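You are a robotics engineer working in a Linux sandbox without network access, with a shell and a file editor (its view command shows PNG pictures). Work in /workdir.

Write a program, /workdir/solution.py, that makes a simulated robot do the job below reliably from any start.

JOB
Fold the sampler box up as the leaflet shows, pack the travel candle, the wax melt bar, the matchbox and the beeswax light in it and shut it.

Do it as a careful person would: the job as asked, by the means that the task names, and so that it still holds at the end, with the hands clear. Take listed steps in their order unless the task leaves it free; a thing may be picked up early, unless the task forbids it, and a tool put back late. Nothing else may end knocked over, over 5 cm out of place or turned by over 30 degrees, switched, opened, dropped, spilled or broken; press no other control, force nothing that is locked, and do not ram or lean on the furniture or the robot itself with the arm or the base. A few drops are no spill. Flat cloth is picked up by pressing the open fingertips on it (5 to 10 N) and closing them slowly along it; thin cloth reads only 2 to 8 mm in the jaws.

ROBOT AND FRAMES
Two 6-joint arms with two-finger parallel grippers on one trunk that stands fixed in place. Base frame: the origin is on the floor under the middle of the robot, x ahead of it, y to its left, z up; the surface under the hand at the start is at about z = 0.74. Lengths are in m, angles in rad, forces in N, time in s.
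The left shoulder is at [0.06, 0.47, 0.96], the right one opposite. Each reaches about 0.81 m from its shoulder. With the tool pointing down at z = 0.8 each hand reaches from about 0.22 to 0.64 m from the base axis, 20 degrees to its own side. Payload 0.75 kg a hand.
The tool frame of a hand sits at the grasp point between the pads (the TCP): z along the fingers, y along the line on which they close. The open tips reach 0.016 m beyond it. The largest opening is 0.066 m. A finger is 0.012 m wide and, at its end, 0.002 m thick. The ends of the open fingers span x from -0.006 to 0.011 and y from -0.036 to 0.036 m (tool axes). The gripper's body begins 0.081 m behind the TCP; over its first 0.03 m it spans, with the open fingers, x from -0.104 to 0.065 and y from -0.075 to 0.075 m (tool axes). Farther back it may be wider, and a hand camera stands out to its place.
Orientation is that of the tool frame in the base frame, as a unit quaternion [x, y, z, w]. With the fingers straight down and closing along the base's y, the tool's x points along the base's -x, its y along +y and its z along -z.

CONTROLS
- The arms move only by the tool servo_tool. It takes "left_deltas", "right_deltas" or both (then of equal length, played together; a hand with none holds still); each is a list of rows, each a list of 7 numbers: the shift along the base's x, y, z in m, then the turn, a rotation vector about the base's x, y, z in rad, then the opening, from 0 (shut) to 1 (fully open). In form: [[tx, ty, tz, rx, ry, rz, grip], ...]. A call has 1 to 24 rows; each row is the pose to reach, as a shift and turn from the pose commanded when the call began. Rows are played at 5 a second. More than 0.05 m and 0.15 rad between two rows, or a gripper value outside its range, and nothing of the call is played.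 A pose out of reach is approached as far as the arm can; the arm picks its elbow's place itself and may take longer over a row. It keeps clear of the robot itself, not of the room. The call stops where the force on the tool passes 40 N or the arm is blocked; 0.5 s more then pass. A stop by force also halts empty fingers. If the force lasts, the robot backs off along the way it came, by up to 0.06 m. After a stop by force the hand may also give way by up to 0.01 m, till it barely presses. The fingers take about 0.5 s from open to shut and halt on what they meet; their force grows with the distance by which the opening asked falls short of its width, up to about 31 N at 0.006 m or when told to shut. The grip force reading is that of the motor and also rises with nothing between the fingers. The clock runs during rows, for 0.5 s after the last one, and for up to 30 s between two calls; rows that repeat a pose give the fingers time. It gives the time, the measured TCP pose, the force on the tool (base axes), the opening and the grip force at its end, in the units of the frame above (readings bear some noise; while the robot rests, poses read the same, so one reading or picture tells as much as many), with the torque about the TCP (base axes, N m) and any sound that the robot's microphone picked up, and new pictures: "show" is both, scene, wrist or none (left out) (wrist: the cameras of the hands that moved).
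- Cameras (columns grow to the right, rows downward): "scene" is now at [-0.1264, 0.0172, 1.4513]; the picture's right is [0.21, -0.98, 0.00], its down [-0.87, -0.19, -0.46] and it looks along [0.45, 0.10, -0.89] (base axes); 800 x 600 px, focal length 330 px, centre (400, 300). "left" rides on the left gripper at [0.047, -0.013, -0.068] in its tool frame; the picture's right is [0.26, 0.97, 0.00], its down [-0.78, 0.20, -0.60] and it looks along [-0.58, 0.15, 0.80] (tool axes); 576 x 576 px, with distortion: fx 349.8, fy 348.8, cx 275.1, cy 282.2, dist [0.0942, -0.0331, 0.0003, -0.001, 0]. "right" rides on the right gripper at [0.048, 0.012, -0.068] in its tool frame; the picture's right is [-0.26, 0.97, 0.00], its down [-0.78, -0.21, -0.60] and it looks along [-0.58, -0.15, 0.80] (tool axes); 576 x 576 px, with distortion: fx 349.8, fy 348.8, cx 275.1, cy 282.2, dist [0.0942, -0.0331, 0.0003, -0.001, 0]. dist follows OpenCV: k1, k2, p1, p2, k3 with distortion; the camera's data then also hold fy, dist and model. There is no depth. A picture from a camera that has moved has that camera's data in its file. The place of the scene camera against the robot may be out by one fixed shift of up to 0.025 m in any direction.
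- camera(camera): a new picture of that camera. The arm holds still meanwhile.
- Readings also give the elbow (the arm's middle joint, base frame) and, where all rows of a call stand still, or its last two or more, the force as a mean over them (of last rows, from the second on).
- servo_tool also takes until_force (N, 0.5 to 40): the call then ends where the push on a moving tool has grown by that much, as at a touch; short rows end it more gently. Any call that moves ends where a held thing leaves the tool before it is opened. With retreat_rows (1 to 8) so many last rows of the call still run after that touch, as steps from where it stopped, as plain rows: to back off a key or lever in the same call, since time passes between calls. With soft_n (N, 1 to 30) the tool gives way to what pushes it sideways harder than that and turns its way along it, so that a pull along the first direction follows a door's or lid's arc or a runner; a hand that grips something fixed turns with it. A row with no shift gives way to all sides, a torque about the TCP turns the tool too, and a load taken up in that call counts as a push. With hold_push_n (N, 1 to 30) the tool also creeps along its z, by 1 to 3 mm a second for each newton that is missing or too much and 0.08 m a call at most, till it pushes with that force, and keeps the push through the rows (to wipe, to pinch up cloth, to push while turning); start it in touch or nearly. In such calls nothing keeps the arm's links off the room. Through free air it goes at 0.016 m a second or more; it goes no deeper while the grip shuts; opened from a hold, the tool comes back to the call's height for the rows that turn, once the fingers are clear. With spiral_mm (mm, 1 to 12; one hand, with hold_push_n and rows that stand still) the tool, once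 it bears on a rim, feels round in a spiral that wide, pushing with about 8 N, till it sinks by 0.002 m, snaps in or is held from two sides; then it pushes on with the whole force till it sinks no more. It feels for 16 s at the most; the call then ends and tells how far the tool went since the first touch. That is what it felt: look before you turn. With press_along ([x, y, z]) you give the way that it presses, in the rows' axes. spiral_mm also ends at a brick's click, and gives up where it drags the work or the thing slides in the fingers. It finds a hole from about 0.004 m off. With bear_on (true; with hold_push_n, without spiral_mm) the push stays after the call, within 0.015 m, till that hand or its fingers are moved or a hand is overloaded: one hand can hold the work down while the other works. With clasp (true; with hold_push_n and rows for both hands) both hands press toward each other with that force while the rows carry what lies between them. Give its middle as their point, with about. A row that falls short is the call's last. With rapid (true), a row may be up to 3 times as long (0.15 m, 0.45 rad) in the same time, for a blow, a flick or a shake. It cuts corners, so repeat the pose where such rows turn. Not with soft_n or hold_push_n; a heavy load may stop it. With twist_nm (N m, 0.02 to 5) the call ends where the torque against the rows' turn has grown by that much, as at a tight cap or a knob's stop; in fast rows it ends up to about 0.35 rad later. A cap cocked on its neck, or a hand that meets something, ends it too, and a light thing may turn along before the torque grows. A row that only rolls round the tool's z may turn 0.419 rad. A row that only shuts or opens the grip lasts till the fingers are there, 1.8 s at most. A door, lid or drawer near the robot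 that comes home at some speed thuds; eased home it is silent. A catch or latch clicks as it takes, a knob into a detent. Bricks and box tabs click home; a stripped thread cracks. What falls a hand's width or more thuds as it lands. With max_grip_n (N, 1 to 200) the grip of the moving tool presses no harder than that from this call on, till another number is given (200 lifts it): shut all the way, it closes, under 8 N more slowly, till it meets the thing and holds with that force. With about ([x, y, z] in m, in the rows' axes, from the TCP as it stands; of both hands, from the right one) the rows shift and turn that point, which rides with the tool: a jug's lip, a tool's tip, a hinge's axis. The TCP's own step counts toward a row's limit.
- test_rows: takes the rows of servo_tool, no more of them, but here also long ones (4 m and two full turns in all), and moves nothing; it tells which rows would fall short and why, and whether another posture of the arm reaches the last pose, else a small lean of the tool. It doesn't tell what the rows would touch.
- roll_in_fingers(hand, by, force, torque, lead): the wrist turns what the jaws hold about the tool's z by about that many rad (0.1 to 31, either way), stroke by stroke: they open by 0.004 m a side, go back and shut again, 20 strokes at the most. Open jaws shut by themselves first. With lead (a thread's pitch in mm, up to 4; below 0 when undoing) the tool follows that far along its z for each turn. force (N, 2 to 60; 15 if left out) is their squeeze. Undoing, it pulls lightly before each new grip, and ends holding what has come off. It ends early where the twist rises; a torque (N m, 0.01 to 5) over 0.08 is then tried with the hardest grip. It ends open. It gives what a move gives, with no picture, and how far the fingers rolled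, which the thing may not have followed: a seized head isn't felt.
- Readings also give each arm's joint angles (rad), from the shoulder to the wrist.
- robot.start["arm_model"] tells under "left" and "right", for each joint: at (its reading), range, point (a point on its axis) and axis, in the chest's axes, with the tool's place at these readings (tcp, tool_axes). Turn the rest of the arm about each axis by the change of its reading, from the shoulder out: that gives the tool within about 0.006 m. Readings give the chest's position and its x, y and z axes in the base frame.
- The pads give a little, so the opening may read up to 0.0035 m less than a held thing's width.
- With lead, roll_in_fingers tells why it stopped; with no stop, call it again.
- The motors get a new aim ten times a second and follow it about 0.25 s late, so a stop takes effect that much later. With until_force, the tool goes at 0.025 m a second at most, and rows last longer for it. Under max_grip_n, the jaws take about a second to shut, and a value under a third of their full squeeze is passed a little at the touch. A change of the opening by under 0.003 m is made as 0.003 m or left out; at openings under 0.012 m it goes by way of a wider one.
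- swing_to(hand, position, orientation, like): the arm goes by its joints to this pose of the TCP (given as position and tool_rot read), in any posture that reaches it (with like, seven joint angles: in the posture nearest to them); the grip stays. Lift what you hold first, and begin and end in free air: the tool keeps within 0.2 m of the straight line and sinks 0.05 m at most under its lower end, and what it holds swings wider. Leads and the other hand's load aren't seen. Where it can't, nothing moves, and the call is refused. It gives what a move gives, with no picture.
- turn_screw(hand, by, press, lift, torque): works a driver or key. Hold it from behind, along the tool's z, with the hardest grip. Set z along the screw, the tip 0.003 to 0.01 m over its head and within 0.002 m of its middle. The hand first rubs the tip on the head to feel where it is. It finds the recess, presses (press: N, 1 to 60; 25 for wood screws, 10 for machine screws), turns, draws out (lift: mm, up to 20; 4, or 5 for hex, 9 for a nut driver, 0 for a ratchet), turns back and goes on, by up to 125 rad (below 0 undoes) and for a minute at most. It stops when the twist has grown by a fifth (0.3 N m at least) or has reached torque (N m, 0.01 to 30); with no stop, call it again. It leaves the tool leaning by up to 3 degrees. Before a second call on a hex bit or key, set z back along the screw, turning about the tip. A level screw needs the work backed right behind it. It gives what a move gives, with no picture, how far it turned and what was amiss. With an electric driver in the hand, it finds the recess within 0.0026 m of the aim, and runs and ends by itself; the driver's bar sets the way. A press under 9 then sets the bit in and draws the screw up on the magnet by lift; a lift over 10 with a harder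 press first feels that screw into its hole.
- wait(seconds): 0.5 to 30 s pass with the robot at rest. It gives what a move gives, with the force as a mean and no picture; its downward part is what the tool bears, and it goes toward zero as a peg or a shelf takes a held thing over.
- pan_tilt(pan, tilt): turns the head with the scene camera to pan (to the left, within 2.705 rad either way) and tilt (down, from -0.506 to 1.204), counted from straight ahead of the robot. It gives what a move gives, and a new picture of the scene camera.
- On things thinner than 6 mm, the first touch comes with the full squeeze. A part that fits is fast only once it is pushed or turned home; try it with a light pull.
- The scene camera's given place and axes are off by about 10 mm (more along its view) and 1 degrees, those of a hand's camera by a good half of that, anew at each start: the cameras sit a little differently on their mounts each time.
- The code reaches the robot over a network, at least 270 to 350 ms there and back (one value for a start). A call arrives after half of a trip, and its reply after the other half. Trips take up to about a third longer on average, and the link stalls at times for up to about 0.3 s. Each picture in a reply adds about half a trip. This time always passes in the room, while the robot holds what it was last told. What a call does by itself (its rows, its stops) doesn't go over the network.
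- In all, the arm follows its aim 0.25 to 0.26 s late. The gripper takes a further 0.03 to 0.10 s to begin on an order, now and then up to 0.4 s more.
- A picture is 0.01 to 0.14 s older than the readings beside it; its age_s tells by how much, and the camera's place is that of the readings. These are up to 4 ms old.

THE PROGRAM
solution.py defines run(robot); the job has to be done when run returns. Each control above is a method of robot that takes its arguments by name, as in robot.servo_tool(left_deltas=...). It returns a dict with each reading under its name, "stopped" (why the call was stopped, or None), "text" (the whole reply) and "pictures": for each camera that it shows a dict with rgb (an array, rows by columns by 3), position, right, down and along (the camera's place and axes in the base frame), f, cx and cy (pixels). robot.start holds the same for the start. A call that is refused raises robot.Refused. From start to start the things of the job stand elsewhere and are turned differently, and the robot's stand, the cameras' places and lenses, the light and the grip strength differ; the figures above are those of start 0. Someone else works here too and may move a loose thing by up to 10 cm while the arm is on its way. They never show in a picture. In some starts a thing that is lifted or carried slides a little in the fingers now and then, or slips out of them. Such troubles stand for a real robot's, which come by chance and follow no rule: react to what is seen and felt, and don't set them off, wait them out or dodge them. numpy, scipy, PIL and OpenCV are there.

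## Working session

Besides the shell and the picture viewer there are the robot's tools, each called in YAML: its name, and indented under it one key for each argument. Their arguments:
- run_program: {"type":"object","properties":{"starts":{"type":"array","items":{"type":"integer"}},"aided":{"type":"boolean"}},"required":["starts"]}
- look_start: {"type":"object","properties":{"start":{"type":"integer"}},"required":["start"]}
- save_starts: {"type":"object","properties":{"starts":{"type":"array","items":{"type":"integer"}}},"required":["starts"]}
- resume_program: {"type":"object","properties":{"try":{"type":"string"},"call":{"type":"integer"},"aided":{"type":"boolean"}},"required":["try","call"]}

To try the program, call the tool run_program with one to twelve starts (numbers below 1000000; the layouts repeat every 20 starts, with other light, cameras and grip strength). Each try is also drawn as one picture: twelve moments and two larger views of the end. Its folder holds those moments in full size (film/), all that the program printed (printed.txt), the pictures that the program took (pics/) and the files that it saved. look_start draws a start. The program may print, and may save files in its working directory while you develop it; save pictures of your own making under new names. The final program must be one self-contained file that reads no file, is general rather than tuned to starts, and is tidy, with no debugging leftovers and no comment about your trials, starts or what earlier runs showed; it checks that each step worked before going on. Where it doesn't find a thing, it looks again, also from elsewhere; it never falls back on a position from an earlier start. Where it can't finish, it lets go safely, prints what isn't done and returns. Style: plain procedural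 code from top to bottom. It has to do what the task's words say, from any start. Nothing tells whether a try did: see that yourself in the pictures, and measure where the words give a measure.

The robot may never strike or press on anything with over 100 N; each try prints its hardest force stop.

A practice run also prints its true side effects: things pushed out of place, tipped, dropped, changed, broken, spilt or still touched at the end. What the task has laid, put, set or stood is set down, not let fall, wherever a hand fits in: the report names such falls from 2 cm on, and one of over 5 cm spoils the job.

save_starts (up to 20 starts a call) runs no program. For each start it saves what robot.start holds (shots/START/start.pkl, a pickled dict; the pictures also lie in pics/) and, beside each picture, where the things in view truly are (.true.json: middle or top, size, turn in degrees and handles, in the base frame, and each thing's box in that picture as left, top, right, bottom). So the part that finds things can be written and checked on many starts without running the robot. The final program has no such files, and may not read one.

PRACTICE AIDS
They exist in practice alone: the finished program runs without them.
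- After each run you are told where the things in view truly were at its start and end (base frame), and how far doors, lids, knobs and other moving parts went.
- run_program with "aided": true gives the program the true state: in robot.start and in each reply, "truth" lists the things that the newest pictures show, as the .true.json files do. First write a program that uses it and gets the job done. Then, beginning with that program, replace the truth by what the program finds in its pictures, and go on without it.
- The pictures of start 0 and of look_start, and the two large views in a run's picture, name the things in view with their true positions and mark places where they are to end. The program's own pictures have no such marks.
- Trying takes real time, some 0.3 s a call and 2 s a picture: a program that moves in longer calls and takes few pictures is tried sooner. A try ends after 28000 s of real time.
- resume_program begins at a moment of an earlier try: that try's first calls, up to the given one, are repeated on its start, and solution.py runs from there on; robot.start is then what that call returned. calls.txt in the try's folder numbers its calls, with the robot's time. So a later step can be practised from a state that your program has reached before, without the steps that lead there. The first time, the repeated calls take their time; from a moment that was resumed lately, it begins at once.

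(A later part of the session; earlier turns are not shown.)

```bash
cd /workdir; wc -l dev/*.py | tail -50; cat dev/core.py
```

```text
   353 dev/act.py
   317 dev/act_old.py
   121 dev/clear.py
    28 dev/common.py
   268 dev/core.py
    48 dev/dbg.py
    42 dev/ex.py
    80 dev/find.py
   173 dev/items.py
    25 dev/kin.py
    21 dev/mont.py
    61 dev/mot.py
    18 dev/t1.py
    18 dev/t10.py
    10 dev/t11.py
    21 dev/t12.py
    15 dev/t13.py
    13 dev/t14.py
    12 dev/t15.py
    13 dev/t16.py
    15 dev/t17.py
    24 dev/t18.py
    16 dev/t19.py
    18 dev/t2.py
    15 dev/t20.py
    24 dev/t21.py
    19 dev/t22.py
    11 dev/t23.py
    25 dev/t24.py
    12 dev/t25.py
     9 dev/t26.py
     7 dev/t27.py
    30 dev/t28.py
    10 dev/t29.py
    68 dev/t3.py
    21 dev/t4.py
    24 dev/t5.py
    31 dev/t6.py
    20 dev/t7.py
    56 dev/t8.py
    13 dev/t9.py
   432 dev/vis.py
  2557 total
import re
from itertools import product

import numpy as np
import cv2
from scipy.ndimage import map_coordinates
from scipy.optimize import least_squares
from scipy.spatial.transform import Rotation

HANDS = ("left", "right")
TABLE = 0.74
OPENING = 0.0659
DOWN = np.diag([-1.0, 1.0, -1.0])
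UP = np.array([0.0, 0.0, 1.0])
JOINTS = [0, 1, 3, 4, 5, 6]
STIFFNESS = np.array([80.0, 220.0, 220.0, 15.0, 80.0, 12.0])
S = {}


class Failed(Exception):
    """A step could not be done."""


# ---------------------------------------------------------------- geometry

def unit(v):
    v = np.asarray(v, float)
    return v / np.linalg.norm(v, axis=-1, keepdims=True)


def rot(vector):
    return cv2.Rodrigues(np.asarray(vector, float))[0]


def rotvec(R):
    return Rotation.from_matrix(R).as_rotvec()


def turn(axis, degrees):
    return rot(unit(axis) * np.radians(degrees))


def wrap(angle, period=2 * np.pi):
    return (angle + period / 2) % period - period / 2


def tool(along, x_hint):
    """Tool orientation with the fingers pointing along a direction."""
    z = unit(along)
    x = unit(np.asarray(x_hint, float) - z * (z @ x_hint))
    return np.c_[x, np.cross(z, x), z]


# ---------------------------------------------------------------- arms

def shoulder(hand):
    return S["arm"][hand]["point"][0]


def forward(hand, q):
    """Tool position and axes, joint points and joint axes for six joint angles."""
    m = S["arm"][hand]
    R, t, points, axes = np.eye(3), np.zeros(3), [], []
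    for point, axis, angle in zip(m["point"], m["axis"], q - m["at"]):
        points.append(R @ point + t)
        axes.append(R @ axis)
        step = rot(axis * angle)
        t = t + R @ (point - step @ point)
        R = R @ step
    return R @ m["tcp"] + t, R @ m["axes"], np.array(points), np.array(axes)


def inverse(hand, q, p, R):
    """Joint angles near q for a tool pose, and how far they fall short."""
    low, high = S["arm"][hand]["range"].T
    for _ in range(40):
        p1, R1, points, axes = forward(hand, q)
        error = np.r_[p - p1, 0.2 * cv2.Rodrigues(R @ R1.T)[0].ravel()]
        if np.linalg.norm(error) < 5e-5:
            break
        jac = np.vstack([np.cross(axes, p1 - points).T, 0.2 * axes.T])
        step = jac.T @ np.linalg.solve(jac @ jac.T + 1e-5 * np.eye(6), error)
        q = np.clip(q + step * min(1.0, 0.25 / (np.abs(step).max() + 1e-12)), low, high)
    return q, np.linalg.norm(error)


def joint_lead(hand, q, side):
    """How far each joint's command has to lead it against friction and sag."""
    p, _, points, axes = forward(hand, q)
    lever = 0.4 * (points[1] + points[2]) + 0.35 * (points[2] + points[4]) + 0.45 * (points[4] + p) - 2.4 * points[1]
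    load = 9.81 * axes[1] @ np.cross(UP, lever)
    lead = side * np.array([0.003, 0.0085 + 0.0016 * abs(load), 0.009, 0.0032, 0.0055, 0.0033]) * S["friction"][hand]
    lead[1] -= 0.0034 * load
    return lead


def joints(hand):
    """Measured joint angles, refined by the finer pose reading."""
    q = np.array(S["reply"][hand + "_joint angles"])[JOINTS]
    R = Rotation.from_quat(S["reply"][hand + "_tool_rot"]).as_matrix()
    return inverse(hand, q, np.array(S["reply"][hand + "_position"]), R)[0]


def true_pose(hand, q):
    p, R = forward(hand, q)[:2]
    return p + S["shift"][hand], S["twist"][hand] @ R


def pose(hand):
    """Where the tool is."""
    return true_pose(hand, joints(hand))


def goal(hand):
    """Where the tool was last sent."""
    return true_pose(hand, S["goal"][hand])


def solve(hand, q, p, R):
    return inverse(hand, q, p - S["shift"][hand], S["twist"][hand].T @ R)


def pushing(hand, where, force, torque=np.zeros(3)):
    """Where to send the tool so that, held up at a pose, its fingertips push with a force and a torque."""
    q, short = solve(hand, S["goal"][hand], *where[:2])
    if short > 0.004:
        print("   SHORT", hand, round(short, 3))
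    p, R, points, axes = forward(hand, q)
    return true_pose(hand, q + (np.cross(axes, p + 0.016 * R[:, 2] - points) @ force + axes @ torque) / STIFFNESS) + where[2:]


def call(name, **arguments):
    S["reply"] = {**S["reply"], **getattr(S["robot"], name)(**arguments)}
    S["calls"] += 1
    return S["reply"]


def begin(robot):
    start = robot.start
    S.update(robot=robot, reply=start, calls=0, arm={}, shift={}, twist={}, goal={}, command={}, side={},
             grip={}, mount={}, given={}, friction={}, miss={}, holding={})
    chest = np.array(start["chest position"])
    for hand in HANDS:
        m = start["arm_model"][hand]
        S["arm"][hand] = dict(point=np.array(m["point"])[JOINTS] + chest, axis=unit(np.array(m["axis"])[JOINTS]),
                              at=np.array(m["at"])[JOINTS], range=np.array(m["range"])[JOINTS] + [0.04, -0.04],
                              tcp=np.array(m["tcp"]) + chest, axes=Rotation.from_matrix(np.array(m["tool_axes"]).T).as_matrix())
        S["shift"][hand], S["twist"][hand], S["friction"][hand] = np.zeros(3), np.eye(3), 1.0
        S["grip"][hand] = min(1.0, start[hand + "_width"] / OPENING)
        anchor(hand, np.zeros(6))
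        picture, (p, R) = start["pictures"][hand], pose(hand)
        S["given"][hand] = ((picture["position"] - p) @ R, R.T @ camera_axes(picture))


def camera_axes(picture):
    return Rotation.from_matrix(np.c_[picture["right"], picture["down"], picture["along"]]).as_matrix()


def anchor(hand, side):
    """Take the measured posture as the one that the present command stands for."""
    S["side"][hand] = side
    S["goal"][hand] = q = joints(hand)
    S["command"][hand] = q + joint_lead(hand, q, side)


def between(a, b, step=0.03):
    """Poses on the straight way from a to b, without a."""
    shift, vector = b[0] - a[0], rotvec(b[1] @ a[1].T)
    n = int(max(np.linalg.norm(shift) / step, np.linalg.norm(vector) / min(0.12, 8 * step))) + 1
    return [(a[0] + shift * k / n, rot(vector * k / n) @ a[1]) for k in range(1, n + 1)]


def plan(hand, path):
    """Joint commands for a path, each joint led by its friction in the way that it is about to go."""
    q = held = S["goal"][hand]
    side, grip, steps = S["side"][hand], S["grip"][hand], []
    for point in path:
        target, short = solve(hand, q, point[0], point[1])
        if short > 0.002:
            raise Failed(f"the {hand} hand cannot reach {np.round(point[0], 3)}")
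        moving = ((np.abs(target - held) > 0.0012) | ((target - held) * side > 0)) & (hand not in S["holding"])
        side, held = np.where(moving, np.sign(target - held), side), np.where(moving, target, held)
        if not steps:
            steps.append((q + joint_lead(hand, q, side), q, side, grip))
        q, grip = target, point[2] if len(point) > 2 else grip
        steps.append((q + joint_lead(hand, q, side), q, side, grip))
    return steps


def bridge(last, aims):
    """Rows, short enough for the controls, that lead from one set of joint commands to the next."""
    n = 1
    for hand, aim in aims.items():
        (p0, R0), (p1, R1) = forward(hand, last[hand][0])[:2], forward(hand, aim[0])[:2]
        n = max(n, 1 + int(max(np.linalg.norm(p1 - p0) / 0.046, np.linalg.norm(rotvec(R1 @ R0.T)) / 0.138,
                               np.abs(aim[0] - last[hand][0]).max() / 0.25)))
    return [{hand: (*[a + (b - a) * k for a, b in zip(last[hand][:2], aim)], *aim[2:]) for hand, aim in aims.items()}
            for k in np.arange(1, n + 1) / n]


def schedule(paths):
    """Rows in which the hands pass the points of their paths together."""
    plans = {hand: plan(hand, path) for hand, path in paths.items()}
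    last, rows = {hand: (S["command"][hand], S["goal"][hand]) for hand in plans}, []
    for index in range(max(len(steps) for steps in plans.values())):
        aims = {hand: steps[min(index, len(steps) - 1)] for hand, steps in plans.items()}
        rows, last = rows + bridge(last, aims), aims
    return rows


def drive(paths, touch=False, show=None, **options):
    """Play a path for one hand or both; with touch the arms may be left pressing on something.

    Returns whether it ran to its end. Card that slides from between the fingers does not end a path with touch."""
    rows = schedule(paths)
    while rows:
        part = rows[:24]
        arguments = dict(options, **({"show": show} if show and len(rows) <= 24 else {}))
        for hand in paths:
            p0, R0 = forward(hand, S["command"][hand])[:2]
            deltas = arguments[hand + "_deltas"] = []
            for row in part:
                S["command"][hand], S["goal"][hand], S["side"][hand], S["grip"][hand] = row[hand]
                p, R = forward(hand, S["command"][hand])[:2]
                deltas.append([float(v) for v in (*(p - p0), *rotvec(R @ R0.T), S["grip"][hand])])
        stopped = call("servo_tool", **arguments)["stopped"]
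        S["heard"] = S.get("heard", "") + S["reply"]["text"]
        if not stopped:
            rows = rows[24:]
            continue
        print("stopped:", stopped[:70])
        for hand in HANDS:
            anchor(hand, np.zeros(6))
        row = re.search(r"row (\d+).*held thing", stopped)
        if not (touch and row):
            return False
        rows = rows[min(int(row[1]), len(part)) - 1:]
        rows = bridge({hand: (S["command"][hand], S["goal"][hand]) for hand in paths}, rows[0]) + rows[1:]
    S["miss"].update({hand: pose(hand)[0] - goal(hand)[0] for hand in paths})
    if not touch:
        for hand in paths:
            anchor(hand, S["side"][hand])
    return True


def move(hand, p, R=None, grip=None, step=0.03, **options):
    """Straight move of the tool."""
    start = goal(hand)
    path = between(start, (np.asarray(p, float), start[1] if R is None else R), step)
    if grip is not None:
        path = [point + (grip,) for point in path]
    return drive({hand: path}, **options)


def shift(hand, by, **options):
    return move(hand, goal(hand)[0] + by, **options)


def place(hand, where, within=0.001):
    """Move through free air and correct what the arm missed."""
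    for _ in range(4):
        move(hand, *where)
        if np.linalg.norm(pose(hand)[0] - where[0]) < within:
            break


def set_grip(hand, opening, rows=3, **options):
    return drive({hand: [goal(hand) + (opening,)] * rows}, touch=True, **options)
```

```bash
cd /workdir; cat dev/vis.py
```

```text
from core import *

# ---------------------------------------------------------------- cameras

def project(view, points):
    """Pixels of points, for a view with its position p and axes R."""
    local = (np.asarray(points, float) - view["p"]) @ view["R"]
    depth = np.maximum(local[..., 2], 1e-3)
    x, y = local[..., 0] / depth, local[..., 1] / depth
    k1, k2, p1, p2, k3 = view["dist"]
    r2 = np.minimum(x * x + y * y, 1.8)
    gain = 1 + r2 * (k1 + r2 * (k2 + r2 * k3))
    x, y = x * gain + 2 * p1 * x * y + p2 * (r2 + 2 * x * x), y * gain + p1 * (r2 + 2 * y * y) + 2 * p2 * x * y
    return np.stack([x, y], -1) * view["focal"] + view["centre"]


def make_view(picture):
    rgb = cv2.GaussianBlur(picture["rgb"].astype(np.float32), (0, 0), 0.7)
    return dict(rgb=picture["rgb"], light=np.log(rgb.mean(2) + 12), grey=rgb.mean(2),
                p=np.array(picture["position"], float), R=camera_axes(picture),
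                focal=np.array([picture["f"], picture.get("fy", picture["f"])]), centre=np.array([picture["cx"], picture["cy"]]),
                dist=np.array(picture.get("dist", np.zeros(5)), float))


def sample(image, pixels, outside=0.0):
    return map_coordinates(image, [pixels[..., 1], pixels[..., 0]], order=1, cval=outside)


def normals(view, points, along, outward):
    """Pixels of edge points and the edges' outward normals in the picture."""
    pixels = project(view, points)
    tangent = project(view, points + 5e-4 * along) - pixels
    normal = unit(np.c_[tangent[:, 1], -tangent[:, 0]] + 1e-9)
    away = project(view, points + 5e-4 * outward) - pixels
    return pixels, normal * np.where((normal * away).sum(1) < 0, -1.0, 1.0)[:, None]


def peak(score, offsets, reach):
    """Offset and height of each row's best peak, nearer ones preferred."""
    rows = np.arange(len(score))
    best = np.clip((score * np.exp(-(offsets / (1.3 * reach)) ** 2)).argmax(1), 2, len(offsets) - 3)
    height = score[rows, best]
    weight = np.stack([np.maximum(score[rows, best + k] - 0.5 * height, 0) for k in range(-2, 3)], 1) + 1e-9
    return offsets[best] + 0.5 * (weight @ np.arange(-2, 3)) / weight.sum(1), height


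def finger_outline(width):
    """Points, directions and outward hints along the silhouette of both fingertips, in tool axes."""
    rows = []
    for sign in (1, -1):
        y = width * 500
        for a, b, n in (([7.9, y + 2.1, 16], [13.2, y + 11.95, -9], 14), ([7.9, y, 16], [-2, y, 16], 7),
                        ([-2, y, 16], [-10.3, y + 2.1, -9], 14)):
            a, b = np.array(a) * [1, sign, 1], np.array(b) * [1, sign, 1]
            for point in np.linspace(a, b, n + 2)[1:-1]:
                rows.append(np.r_[point / 1000, unit(b - a), unit(point - [3, sign * (y + 3), 4])])
    rows = np.array(rows)
    return rows[:, :3], rows[:, 3:6], rows[:, 6:]


def fit_mount(view, width):
    """The camera's place on the hand, from the fingertips in its picture (view in tool axes)."""
    points, along, outward = finger_outline(width)

    def moved(x):
        return dict(view, p=view["p"] + x[3:], R=rot(x[:3]) @ view["R"])

    def contrast(pixels, normal, gap):
        inner, outer = sample(view["light"], pixels - gap * normal), sample(view["light"], pixels + gap * normal)
        return np.clip(outer - inner, -0.2, 0.6) * (inner < np.log(110))

    grid = np.stack(np.meshgrid(*[np.arange(-0.018, 0.0181, 0.0012)] * 3), -1).reshape(-1, 3)
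    pixels, normal = normals(view, points, along, outward)
    votes = contrast(project(view, points[None, ::2] - grid[:, None]), normal[::2], 4).sum(1)
    x = np.r_[0, 0, 0, grid[votes.argmax()]]
    for reach in (6, 4, 3, 2):
        pixels, normal = normals(moved(x), points, along, outward)
        offsets = np.arange(-reach - 1, reach + 1.1, 0.5)
        line = pixels[:, None] + normal[:, None] * offsets[:, None]
        offset, height = peak(sample(view["grey"], line + normal[:, None]) - sample(view["grey"], line - normal[:, None]), offsets, reach)
        found, good = pixels + normal * offset[:, None], height > 8
        result = least_squares(lambda x: np.r_[((project(moved(x), points) - found) * normal).sum(1)[good], x[:3] / 0.015],
                               x, loss="soft_l1", f_scale=0.5, x_scale=0.01)
        x = result.x
    agree = (np.abs(result.fun[:-3]) < 0.7).sum() / len(points)
    return (moved(x)["p"], moved(x)["R"]), agree


def block(near, far):
    """Points along the edges of a block between two rectangles, each given as x from, x to, y from, y to and z in mm."""
    ends = [[(x0, y0, z), (x1, y0, z), (x1, y1, z), (x0, y1, z)] for x0, x1, y0, y1, z in (near, far)]
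    return np.linspace(*np.array(ends) / 1000, 10).reshape(-1, 3)


FINGER = [block((-2, 7.9, 0, 2.1, 16), (-26, 22, 5, 28, -50)), block((-24, 24, 4, 25, -44), (-30, 30, 4, 25, -56)),
          block((-30, 30, 4, 25, -56), (-22, 22, 3, 24, -81))]
PALM = [block((-26, 26, -76, 76, -81), (-26, 26, -76, 76, -108)), block((-48, 28, -28, 28, -92), (-48, 28, -28, 28, -200)),
        block((26, 65, -24, 24, -76), (26, 65, -24, 24, -102)), block((-130, -48, -22, 22, -100), (-130, -48, -22, 22, -148))]


def arm_parts(hand, fingers_only=False):
    """Convex pieces that cover an arm, as points in the base frame."""
    q, half = joints(hand), S["reply"][hand + "_width"] / 2
    p, R = true_pose(hand, q)
    parts = [(points + [0, half, 0]) * [1, s, 1] for points in FINGER for s in (1, -1)]
    parts = [p + points @ R.T for points in parts + ([] if fingers_only else PALM)]
    shoulder, elbow, wrist = forward(hand, q)[2][[1, 2, 4]]
    cube = block((-40, 40, -40, 40, -40), (-40, 40, -40, 40, 40))
    return parts + ([] if fingers_only else [np.vstack([cube + a, cube + b]) for a, b in ((shoulder, elbow), (elbow, wrist))])


def flatten(view, image, centre, half, step):
    """A picture as seen from above on the table's plane: rows go along x and columns along y."""
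    ticks = np.arange(-half, half + 1) * step
    points = np.stack(np.meshgrid(centre[0] + ticks, centre[1] + ticks, [TABLE], indexing="ij"), -1)[:, :, 0]
    ahead = (points - view["p"]) @ view["R"][:, 2] > 0.6 * np.linalg.norm(points - view["p"], axis=-1)
    pixels = np.where(ahead[..., None], project(view, points), -9).astype(np.float32)
    return cv2.remap(image.astype(np.float32), pixels, None, cv2.INTER_LINEAR)


def mark_arms(view, camera):
    """Note where the robot covers the picture."""
    mask = np.zeros(view["grey"].shape, np.uint8)
    for hand in HANDS:
        for points in arm_parts(hand, hand == camera):
            depth = (points - view["p"]) @ view["R"][:, 2]
            if (depth > 0.006).sum() > 2:
                outline = cv2.convexHull(np.clip(project(view, points[depth > 0.006]), -9000, 9000).astype(np.int32))
                cv2.fillConvexPoly(mask, outline, 1)
                margin = 4 if hand == camera else 3 + 0.008 * view["focal"][0] / max(depth.mean(), 0.08)
                cv2.polylines(mask, [outline], True, 1, int(2 * margin))
    view["arm"] = mask.astype(np.float32)


def add_tones(view, camera):
    """Note how much redder and bluer than the table each pixel is, and how much brighter than its surroundings."""
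    level = np.log(cv2.GaussianBlur(view["rgb"].astype(np.float32), (0, 0), 0.9) + 8)
    red, blue, bright = level[..., 0] - level[..., 1], level[..., 2] - level[..., 1], level.mean(2)
    usable = (view["arm"] < 0.5) & (view["grey"] > 45)
    if camera not in S["table"]:
        flat = flatten(view, np.dstack([red, blue, usable]), (0.46, 0), 120, 0.004)[75:165]
        flat = flat[flat[..., 2] > 0.99]
        warmth = flat[:, 0] - flat[:, 1]
        S["table"][camera] = np.median(flat[warmth < np.percentile(warmth, 10) + 0.1, :2], 0)
    small = cv2.resize(np.dstack([bright * usable, usable]), None, fx=0.125, fy=0.125, interpolation=cv2.INTER_AREA)
    small = cv2.GaussianBlur(small, (0, 0), 0.005 * view["focal"][0] / (view["p"][2] - TABLE))
    around = cv2.resize(small[..., 0] / (small[..., 1] + 1e-4), bright.shape[::-1])
    view.update(red=red - S["table"][camera][0], blue=blue - S["table"][camera][1], bright=bright - around)
    view["warm"] = view["red"] - view["blue"]


def likeness(view, name):
    """From 1 where a pixel has the colour of a thing to -1 where it has not, and 0 where the picture cannot tell."""
    red, blue, bright = view["red"], view["blue"], view["bright"]
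    margin = {
        "box": np.minimum(red - blue - 0.25, -blue - 0.6 * red - 0.03) / 0.08,
        "table": np.minimum(0.075 - np.hypot(red, blue), 0.4 * (0.25 - np.abs(bright + 0.05))) / 0.02,
        "wax melt bar": np.minimum(red - 0.07, blue - 0.14) / 0.06,
        "matchbox": np.minimum(red + 0.5 * np.minimum(blue, 0) - 0.3, 0.12 - blue) / 0.08,
        "travel candle": np.minimum(bright - 0.15, 2 * (0.28 - np.abs(red - blue))) / 0.08,
        "beeswax light": (-blue - 0.43 - np.maximum(0, -0.3 * bright)) / 0.06,
    }[name]
    return np.clip(margin, -1, 1) * (view["arm"] < 0.5) * (view["grey"] > 28)


def corrected(view, x):
    """A view turned about its tool and shifted."""
    pivot, R = view.get("tcp", view["p"]), rot(x[:3])
    return dict(view, p=pivot + x[3:6] + R @ (view["p"] - pivot), R=R @ view["R"])


def hand_view(hand):
    """A picture of a hand's camera, placed by the calibrated mount and pose."""
    view = make_view(call("camera", camera=hand)["pictures"][hand])
    given_p, given_R = S["given"][hand]
    if hand not in S["mount"]:
        mount, agree = fit_mount(dict(view, p=given_p, R=given_R), S["reply"][hand + "_width"])
        if agree < 0.8:
            raise Failed(f"the {hand} camera does not show the fingertips clearly")
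        S["mount"][hand] = mount
    R = view["R"] @ given_R.T
    p, R = view["p"] - R @ given_p + S["shift"][hand], S["twist"][hand] @ R
    view.update(p=p + R @ S["mount"][hand][0], R=R @ S["mount"][hand][1], tcp=p)
    mark_arms(view, hand)
    add_tones(view, hand)
    return view


def scene_view():
    view = corrected(make_view(call("camera", camera="scene")["pictures"]["scene"]), S["scene"])
    mark_arms(view, "scene")
    add_tones(view, "scene")
    return view


# ---------------------------------------------------------------- the box

# The box frame lies on the table under the middle of the bottom: y points to the lid, z up.
CARD = 0.0028
SIDE_X, WALL_Y, EAR_Y, WALL_TOP, LID_Y, FLAP_Y, WING_X = 0.0864, 0.0815, 0.0782, 0.1308, 0.1306, 0.2835, 0.0821
SIDE_HEIGHT, WALL_WIDTH = 0.0496, 0.0068


def make_panels():
    """Each panel's parent, hinge point, hinge axis and outline in the flat blank (parents first)."""
    def mirrored(half):
        return half + [(-x, y) for x, y in half[::-1]]

    panels = {
        "bottom": (None, (0, 0), (1, 0), mirrored([(86.4, -81.5), (86.4, 81.5)])),
        "front": ("bottom", (0, -81.5), (-1, 0), mirrored([(88.2, -130.8), (88.2, -85.5), (86.4, -81.5)])),
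        "top": ("front", (0, -130.8), (-1, 0), mirrored([(86, -137.6), (88.2, -130.8)])),
        "inner": ("top", (0, -137.6), (-1, 0), mirrored([(30.1, -185.8), (32.1, -188.8), (63.3, -188.8), (65.3, -185.8),
                                                       (81.2, -185.8), (84.2, -137.6)])),
        "back": ("bottom", (0, 81.5), (1, 0), mirrored([(86.7, 81.5), (86.7, 130.6)])),
        "lid": ("back", (0, 130.6), (1, 0), mirrored([(82.1, 130.6), (82.1, 283.5)])),
        "flap": ("lid", (0, 283.5), (1, 0), mirrored([(77.8, 283.5), (65.7, 324.9)])),
    }
    for s in (1, -1):
        for name, parent, point, axis, outline in (
                ("side", "bottom", (86.4, 0), (0, -s), [(86.4, -78.2), (136, -78.2), (136, 78.2), (86.4, 78.2)]),
                ("front ear", ("side", s), (0, -78.2), (-1, 0), [(90.1, -139.4), (123.9, -139.4), (134.1, -119.4), (134.1, -78.2), (90.1, -78.2)]),
                ("back ear", ("side", s), (0, 78.2), (1, 0), [(90.1, 78.2), (134.1, 78.2), (134.1, 114.6), (124, 134.5), (90.1, 134.5)]),
                ("wing", "lid", (82.1, 0), (0, -s), [(82.1, 136), (90, 138.2), (96, 141.9), (106.8, 152.7), (115.8, 166.9), (123.3, 182.2),
                                                     (123.3, 261.3), (82.1, 277.8)])):
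            panels[name, s] = (parent, (s * point[0], point[1]), axis, [(s * x, y) for x, y in outline][::s])
    return {name: dict(parent=parent, point=np.r_[np.array(point) / 1000, CARD / 2], axis=np.r_[axis, 0.0], outline=np.array(outline) / 1000)
            for name, (parent, point, axis, outline) in panels.items()}


PANELS = make_panels()
NAMES = list(PANELS)


def make_edges():
    """Points along all panel edges: panel, the panel whose hinge the edge is (or -1), place, direction."""
    slots = [np.array([(s * 29.3, -78.2), (s * 29.3, -73.6), (s * 66.1, -73.6), (s * 66.1, -78.2)][::s]) / 1000 for s in (1, -1)]
    rows = []
    for index, name in enumerate(NAMES):
        hinges = [k for k, other in enumerate(NAMES) if k and (other == name or PANELS[other]["parent"] == name)]
        for outline in [PANELS[name]["outline"]] + (slots if name == "bottom" else []):
            for a, b in zip(outline, np.roll(outline, -1, 0)):
                n = max(1, int(np.linalg.norm(b - a) / 0.003))
                for k in range(n):
                    point = a + (b - a) * (k + 0.5) / n
                    on = [h for h in hinges if abs(np.cross(PANELS[NAMES[h]]["axis"], np.r_[point, 0] - PANELS[NAMES[h]]["point"])[2]) < 2e-4]
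                    rows.append((index, on[0] if on else -1, *point, CARD / 2, *unit(b - a), 0))
    rows = np.array(rows)
    return rows[:, 0].astype(int), rows[:, 1].astype(int), rows[:, 2:5], rows[:, 5:8]


EDGES = make_edges()


def box_frame():
    x, y, yaw = S["box"]
    return np.array([x, y, TABLE]), rot([0, 0, yaw])


def fold(angles):
    """Rotation and shift of every panel from the flat blank into the base frame."""
    origin, axes = box_frame()
    frames = {None: (axes, origin)}
    for name, panel in PANELS.items():
        R, t = frames[panel["parent"]]
        step = rot(panel["axis"] * np.radians(angles.get(name, 0.0)))
        frames[name] = (R @ step, t + R @ (panel["point"] - step @ panel["point"]))
    return np.array([frames[name][0] for name in NAMES]), np.array([frames[name][1] for name in NAMES])


def hidden(eye, points, own, frames):
    """Which points lie behind another panel."""
    covered = np.zeros(len(points), bool)
    for index, name in enumerate(NAMES):
        a, b = (eye - frames[1][index]) @ frames[0][index], (points - frames[1][index]) @ frames[0][index]
        face = CARD if a[2] > CARD / 2 else 0.0
        k = (face - a[2]) / (b[:, 2] - a[2] + 1e-12)
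        hit = a[:2] + k[:, None] * (b[:, :2] - a[:2])
        outline = cv2.convexHull(PANELS[name]["outline"].astype(np.float32))[:, 0]
        sides = unit(np.roll(outline, -1, 0) - outline)
        depth = (sides[:, 0] * (hit[:, 1:] - outline[:, 1]) - sides[:, 1] * (hit[:, :1] - outline[:, 0])).min(1)
        covered |= (own != index) & (k > 0) & (np.abs(b[:, 2] - face) > 0.001) & (k < 1) & (depth > -0.001)
    return covered


def visible_edges(view, angles, panels=None):
    """The edges that a view should show. The fluted cut faces, which run along y in the blank, count as dark lines."""
    panel, hinge, flat, along = [part if panels is None else part[np.isin(EDGES[0], panels)] for part in EDGES]
    frames = fold(angles)
    outward = np.cross(along, UP)
    sight = np.einsum("nij,ni->nj", frames[0][panel], view["p"] - frames[1][panel]) - flat
    distance, face = np.linalg.norm(sight, axis=1), np.sign(sight[:, 2])
    bend = np.where(hinge < 0, 0.0, np.array([angles.get(name, 0.0) for name in NAMES])[hinge])
    width = (hinge < 0) * (sight * outward).sum(1) / distance ** 2 * CARD * view["focal"][0]
    cut, fluted, broad = width > 0.8, np.abs(along[:, 1]) > 0.6, np.abs(sight[:, 2]) > 0.1 * distance
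    line = cut & fluted & (width > 2.5)
    inset = np.where(face > 0, np.tan(np.radians(np.clip(bend, 0, 110)) / 2), 0)
    depth = np.where(line, 0, np.where(cut & ~fluted, -face, face))
    flat = flat + (UP * depth[:, None] - outward * inset[:, None]) * CARD / 2
    outward = np.where(cut[:, None], -face[:, None] * UP, outward)
    points, along, outward = [np.einsum("nij,nj->ni", frames[0][panel], part) for part in (flat, along, outward)]
    points = points + frames[1][panel]
    pixels, normal = normals(view, points, along, outward)
    keep = ((hinge < 0) | (bend > 25)) & (broad | cut) & np.all((pixels > 4) & (pixels < np.array(view["grey"].shape[::-1]) - 5), 1)
    keep &= ((points - view["p"]) @ view["R"][:, 2] > 0.02) & (sample(view["arm"], pixels, 1.0) < 0.5)
    keep[keep] = ~hidden(view["p"], points[keep], panel[keep], frames)
    edges = dict(panel=panel, flat=flat, pixel=pixels, normal=normal, crease=hinge >= 0, dark=cut & fluted, line=line * width)
    return {key: value[keep] for key, value in edges.items()}


def edge_score(view, edges, offsets):
    """How much the picture looks like each edge, at some offsets across it."""
    normal, width = edges["normal"][:, None], edges["line"][:, None, None]
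    pixels = edges["pixel"][:, None] + normal * offsets[:, None]
    step = sample(view["light"], pixels - normal, 4.5) - sample(view["light"], pixels + normal, 4.5)
    warm = sample(view["warm"], pixels - 2 * normal)
    score = np.where(edges["dark"][:, None], step, np.abs(step)) + 1.35 * np.maximum(warm - sample(view["warm"], pixels + 2 * normal), 0)
    run = normal[..., ::-1] * [1, -1] * width
    middle, *sides = [np.mean([sample(view["light"], pixels + across * normal + k * run, 4.5) for k in (-0.6, -0.3, 0, 0.3, 0.6)], 0)
                      for across in (0, 0.5 * width + 1, -0.5 * width - 1)]
    ridge = 0.7 * np.minimum(*sides) + 0.3 * np.maximum(*sides) - middle
    score = np.where(width[..., 0] > 0, ridge * (sample(view["warm"], pixels) > 0.12), score * (warm > 0.18))
    return score * (sample(view["arm"], pixels + normal, 1.0) < 0.5)


def fit_box(view, known, free, start, slack, reaches, panels=None):
    """Fit the view's pose and some hinge angles to the card's edges.

    Returns the correction of the view (turn about the tool, shift), the angles, and each panel's edge points: found, expected."""
    prior = np.r_[0.01, 0.01, 0.01 + 3 * slack[1], slack[1], slack[1], slack[0], [10.0] * len(free)]

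    def unpack(x):
        return corrected(view, x), {**known, **{name: known.get(name, 0.0) + change for name, change in zip(free, x[6:])}}

    x = np.r_[start[:6], np.zeros(len(free))]
    for reach in reaches:
        edges = visible_edges(*unpack(x), panels)
        panel, normal = edges["panel"], edges["normal"]
        if len(panel) < 12:
            return x, dict(known), np.zeros((len(NAMES), 2))
        offsets = np.arange(-reach - 1, reach + 1.1, 0.5)
        offset, height = peak(edge_score(view, edges, offsets), offsets, reach)
        found = edges["pixel"] + normal * offset[:, None]
        weight = np.clip((height - 0.05) / 0.15, 0, 1) * np.where(edges["crease"], 0.4, 1.0)

        def misfit(x):
            moved, angles = unpack(x)
            R, t = fold(angles)
            return ((project(moved, np.einsum("nij,nj->ni", R[panel], edges["flat"]) + t[panel]) - found) * normal).sum(1)

        for _ in range(4):
            error = misfit(x)
            jac = np.stack([(misfit(x + d) - error) / 0.01 for d in np.diag(prior) * 0.01], 1)
            w = weight / (1 + (error / (0.3 * reach)) ** 2) / (0.6 * reach) ** 2
            x = x - prior * np.linalg.solve(jac.T @ (jac * w[:, None]) + np.eye(len(x)), jac.T @ (w * error) + x / prior)
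    hit = (weight > 0) & (np.abs(misfit(x)) < 1.2 + 0.15 * edges["line"])
    view["fit"] = (edges["pixel"], hit, ~edges["crease"])  # dev
    counts = [np.bincount(panel[use], minlength=len(NAMES)) for use in (hit & ~edges["crease"], ~edges["crease"])]
    return x, unpack(x)[1], np.stack(counts, 1)


def family(names):
    """Indices of these panels and of all that hang on them."""
    found = []
    for index, name in enumerate(NAMES):
        if name in names or (index and NAMES.index(PANELS[name]["parent"]) in found):
            found.append(index)
    return found


def prism(outline, bottom, top):
    return np.array([(*point, z) for point in outline for z in (bottom, top)])


def panel_corners(angles):
    return [prism(PANELS[name]["outline"], 0, CARD) @ R.T + t for name, R, t in zip(NAMES, *fold(angles))]


def agreement(view, card, angles, panels):
    """How well some panels explain the picture: their edges, and the card's colour in their silhouette."""
    edges = visible_edges(view, angles, panels)
    found = np.clip((edge_score(view, edges, np.arange(-2.0, 2.1)).max(1, initial=0) - 0.05) / 0.15, 0, 1)
    covered = np.zeros(card.shape, np.uint8)
    for corners in panel_corners(angles):
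        if ((corners - view["p"]) @ view["R"][:, 2]).min() > 0.02:
            cv2.fillConvexPoly(covered, cv2.convexHull(np.round(4 * project(view, corners) - 6).astype(np.int32)), 1, shift=4)
    return ((found - 0.3) * np.where(edges["crease"], 0.4, 1.0)).sum() + 0.15 * card[covered > 0].sum()


def scan_angles(view, angles, unknown):
    """The angles of some hinges, each within a range, that explain the picture best."""
    card = cv2.resize(likeness(view, "box").astype(np.float32), None, fx=0.25, fy=0.25, interpolation=cv2.INTER_AREA)
    angles = dict(angles)
    chains = [[name for name in unknown if NAMES.index(name) in family([root])] for root in unknown]
    for chain in [chain for chain in chains if not any(set(chain) < set(other) for other in chains)]:
        def vote(trial):
            return agreement(view, card, {**angles, **dict(zip(chain, trial))}, family(chain))

        step = (2.0, 5.0, 9.0)[len(chain) - 1]
        trials = sorted(product(*[np.arange(unknown[name][0], unknown[name][1] + 0.1, step) for name in chain]), key=vote)[-4:]
        while step > 2:
            step /= 2
            trials = [max(trial + step * np.array(list(product((-1, 0, 1), repeat=len(chain)))), key=vote) for trial in trials]
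        angles.update(zip(chain, max(trials, key=vote)))
    return angles


def share_found(counts):
    return counts[:, 0].sum() / max(counts[:, 1].sum(), 30)


def read_box(hand, view, unknown=None, free=(), first=False):
    """Correct the box's place and angles and the hand's pose from a view; tells whether it shows them well enough.

    Unknown gives the range to search for hinges that may stand anywhere; free names those that are roughly known."""
    unknown = unknown or {}
    slack, reaches = ((0.015, 0.015), (30, 22, 15, 10, 6, 4, 3, 2)) if first else ((0.004, 0.01), (24, 16, 10, 6, 4, 3, 2))
    x, angles, counts = fit_box(view, S["angles"], (), np.zeros(6), slack, reaches, np.setdiff1d(range(len(NAMES)), family(unknown)))
    free = list(unknown) + list(free)
    if free:
        x, angles, counts = fit_box(view, scan_angles(corrected(view, x), angles, unknown), free, x, slack, (8, 5, 3, 2))
    S["debug"](hand, view, x, angles, share_found(counts), counts, free)  # dev
    if share_found(counts) < 0.5 or any(counts[family([name]), 0].sum() < 8 for name in unknown):
        return False
    twist, move_by = x[:3] * [1, 1, 0], x[3:6] * UP
    S["box"] = np.r_[view["tcp"][:2] + rot(-x[2] * UP)[:2, :2] @ (S["box"][:2] - view["tcp"][:2] - x[3:5]), S["box"][2] - x[2]]
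    S["angles"], S["shift"][hand], S["twist"][hand] = angles, S["shift"][hand] + move_by, rot(twist) @ S["twist"][hand]
    return True


def look(hand, unknown=None, free=()):
    return read_box(hand, hand_view(hand), unknown, free)
```

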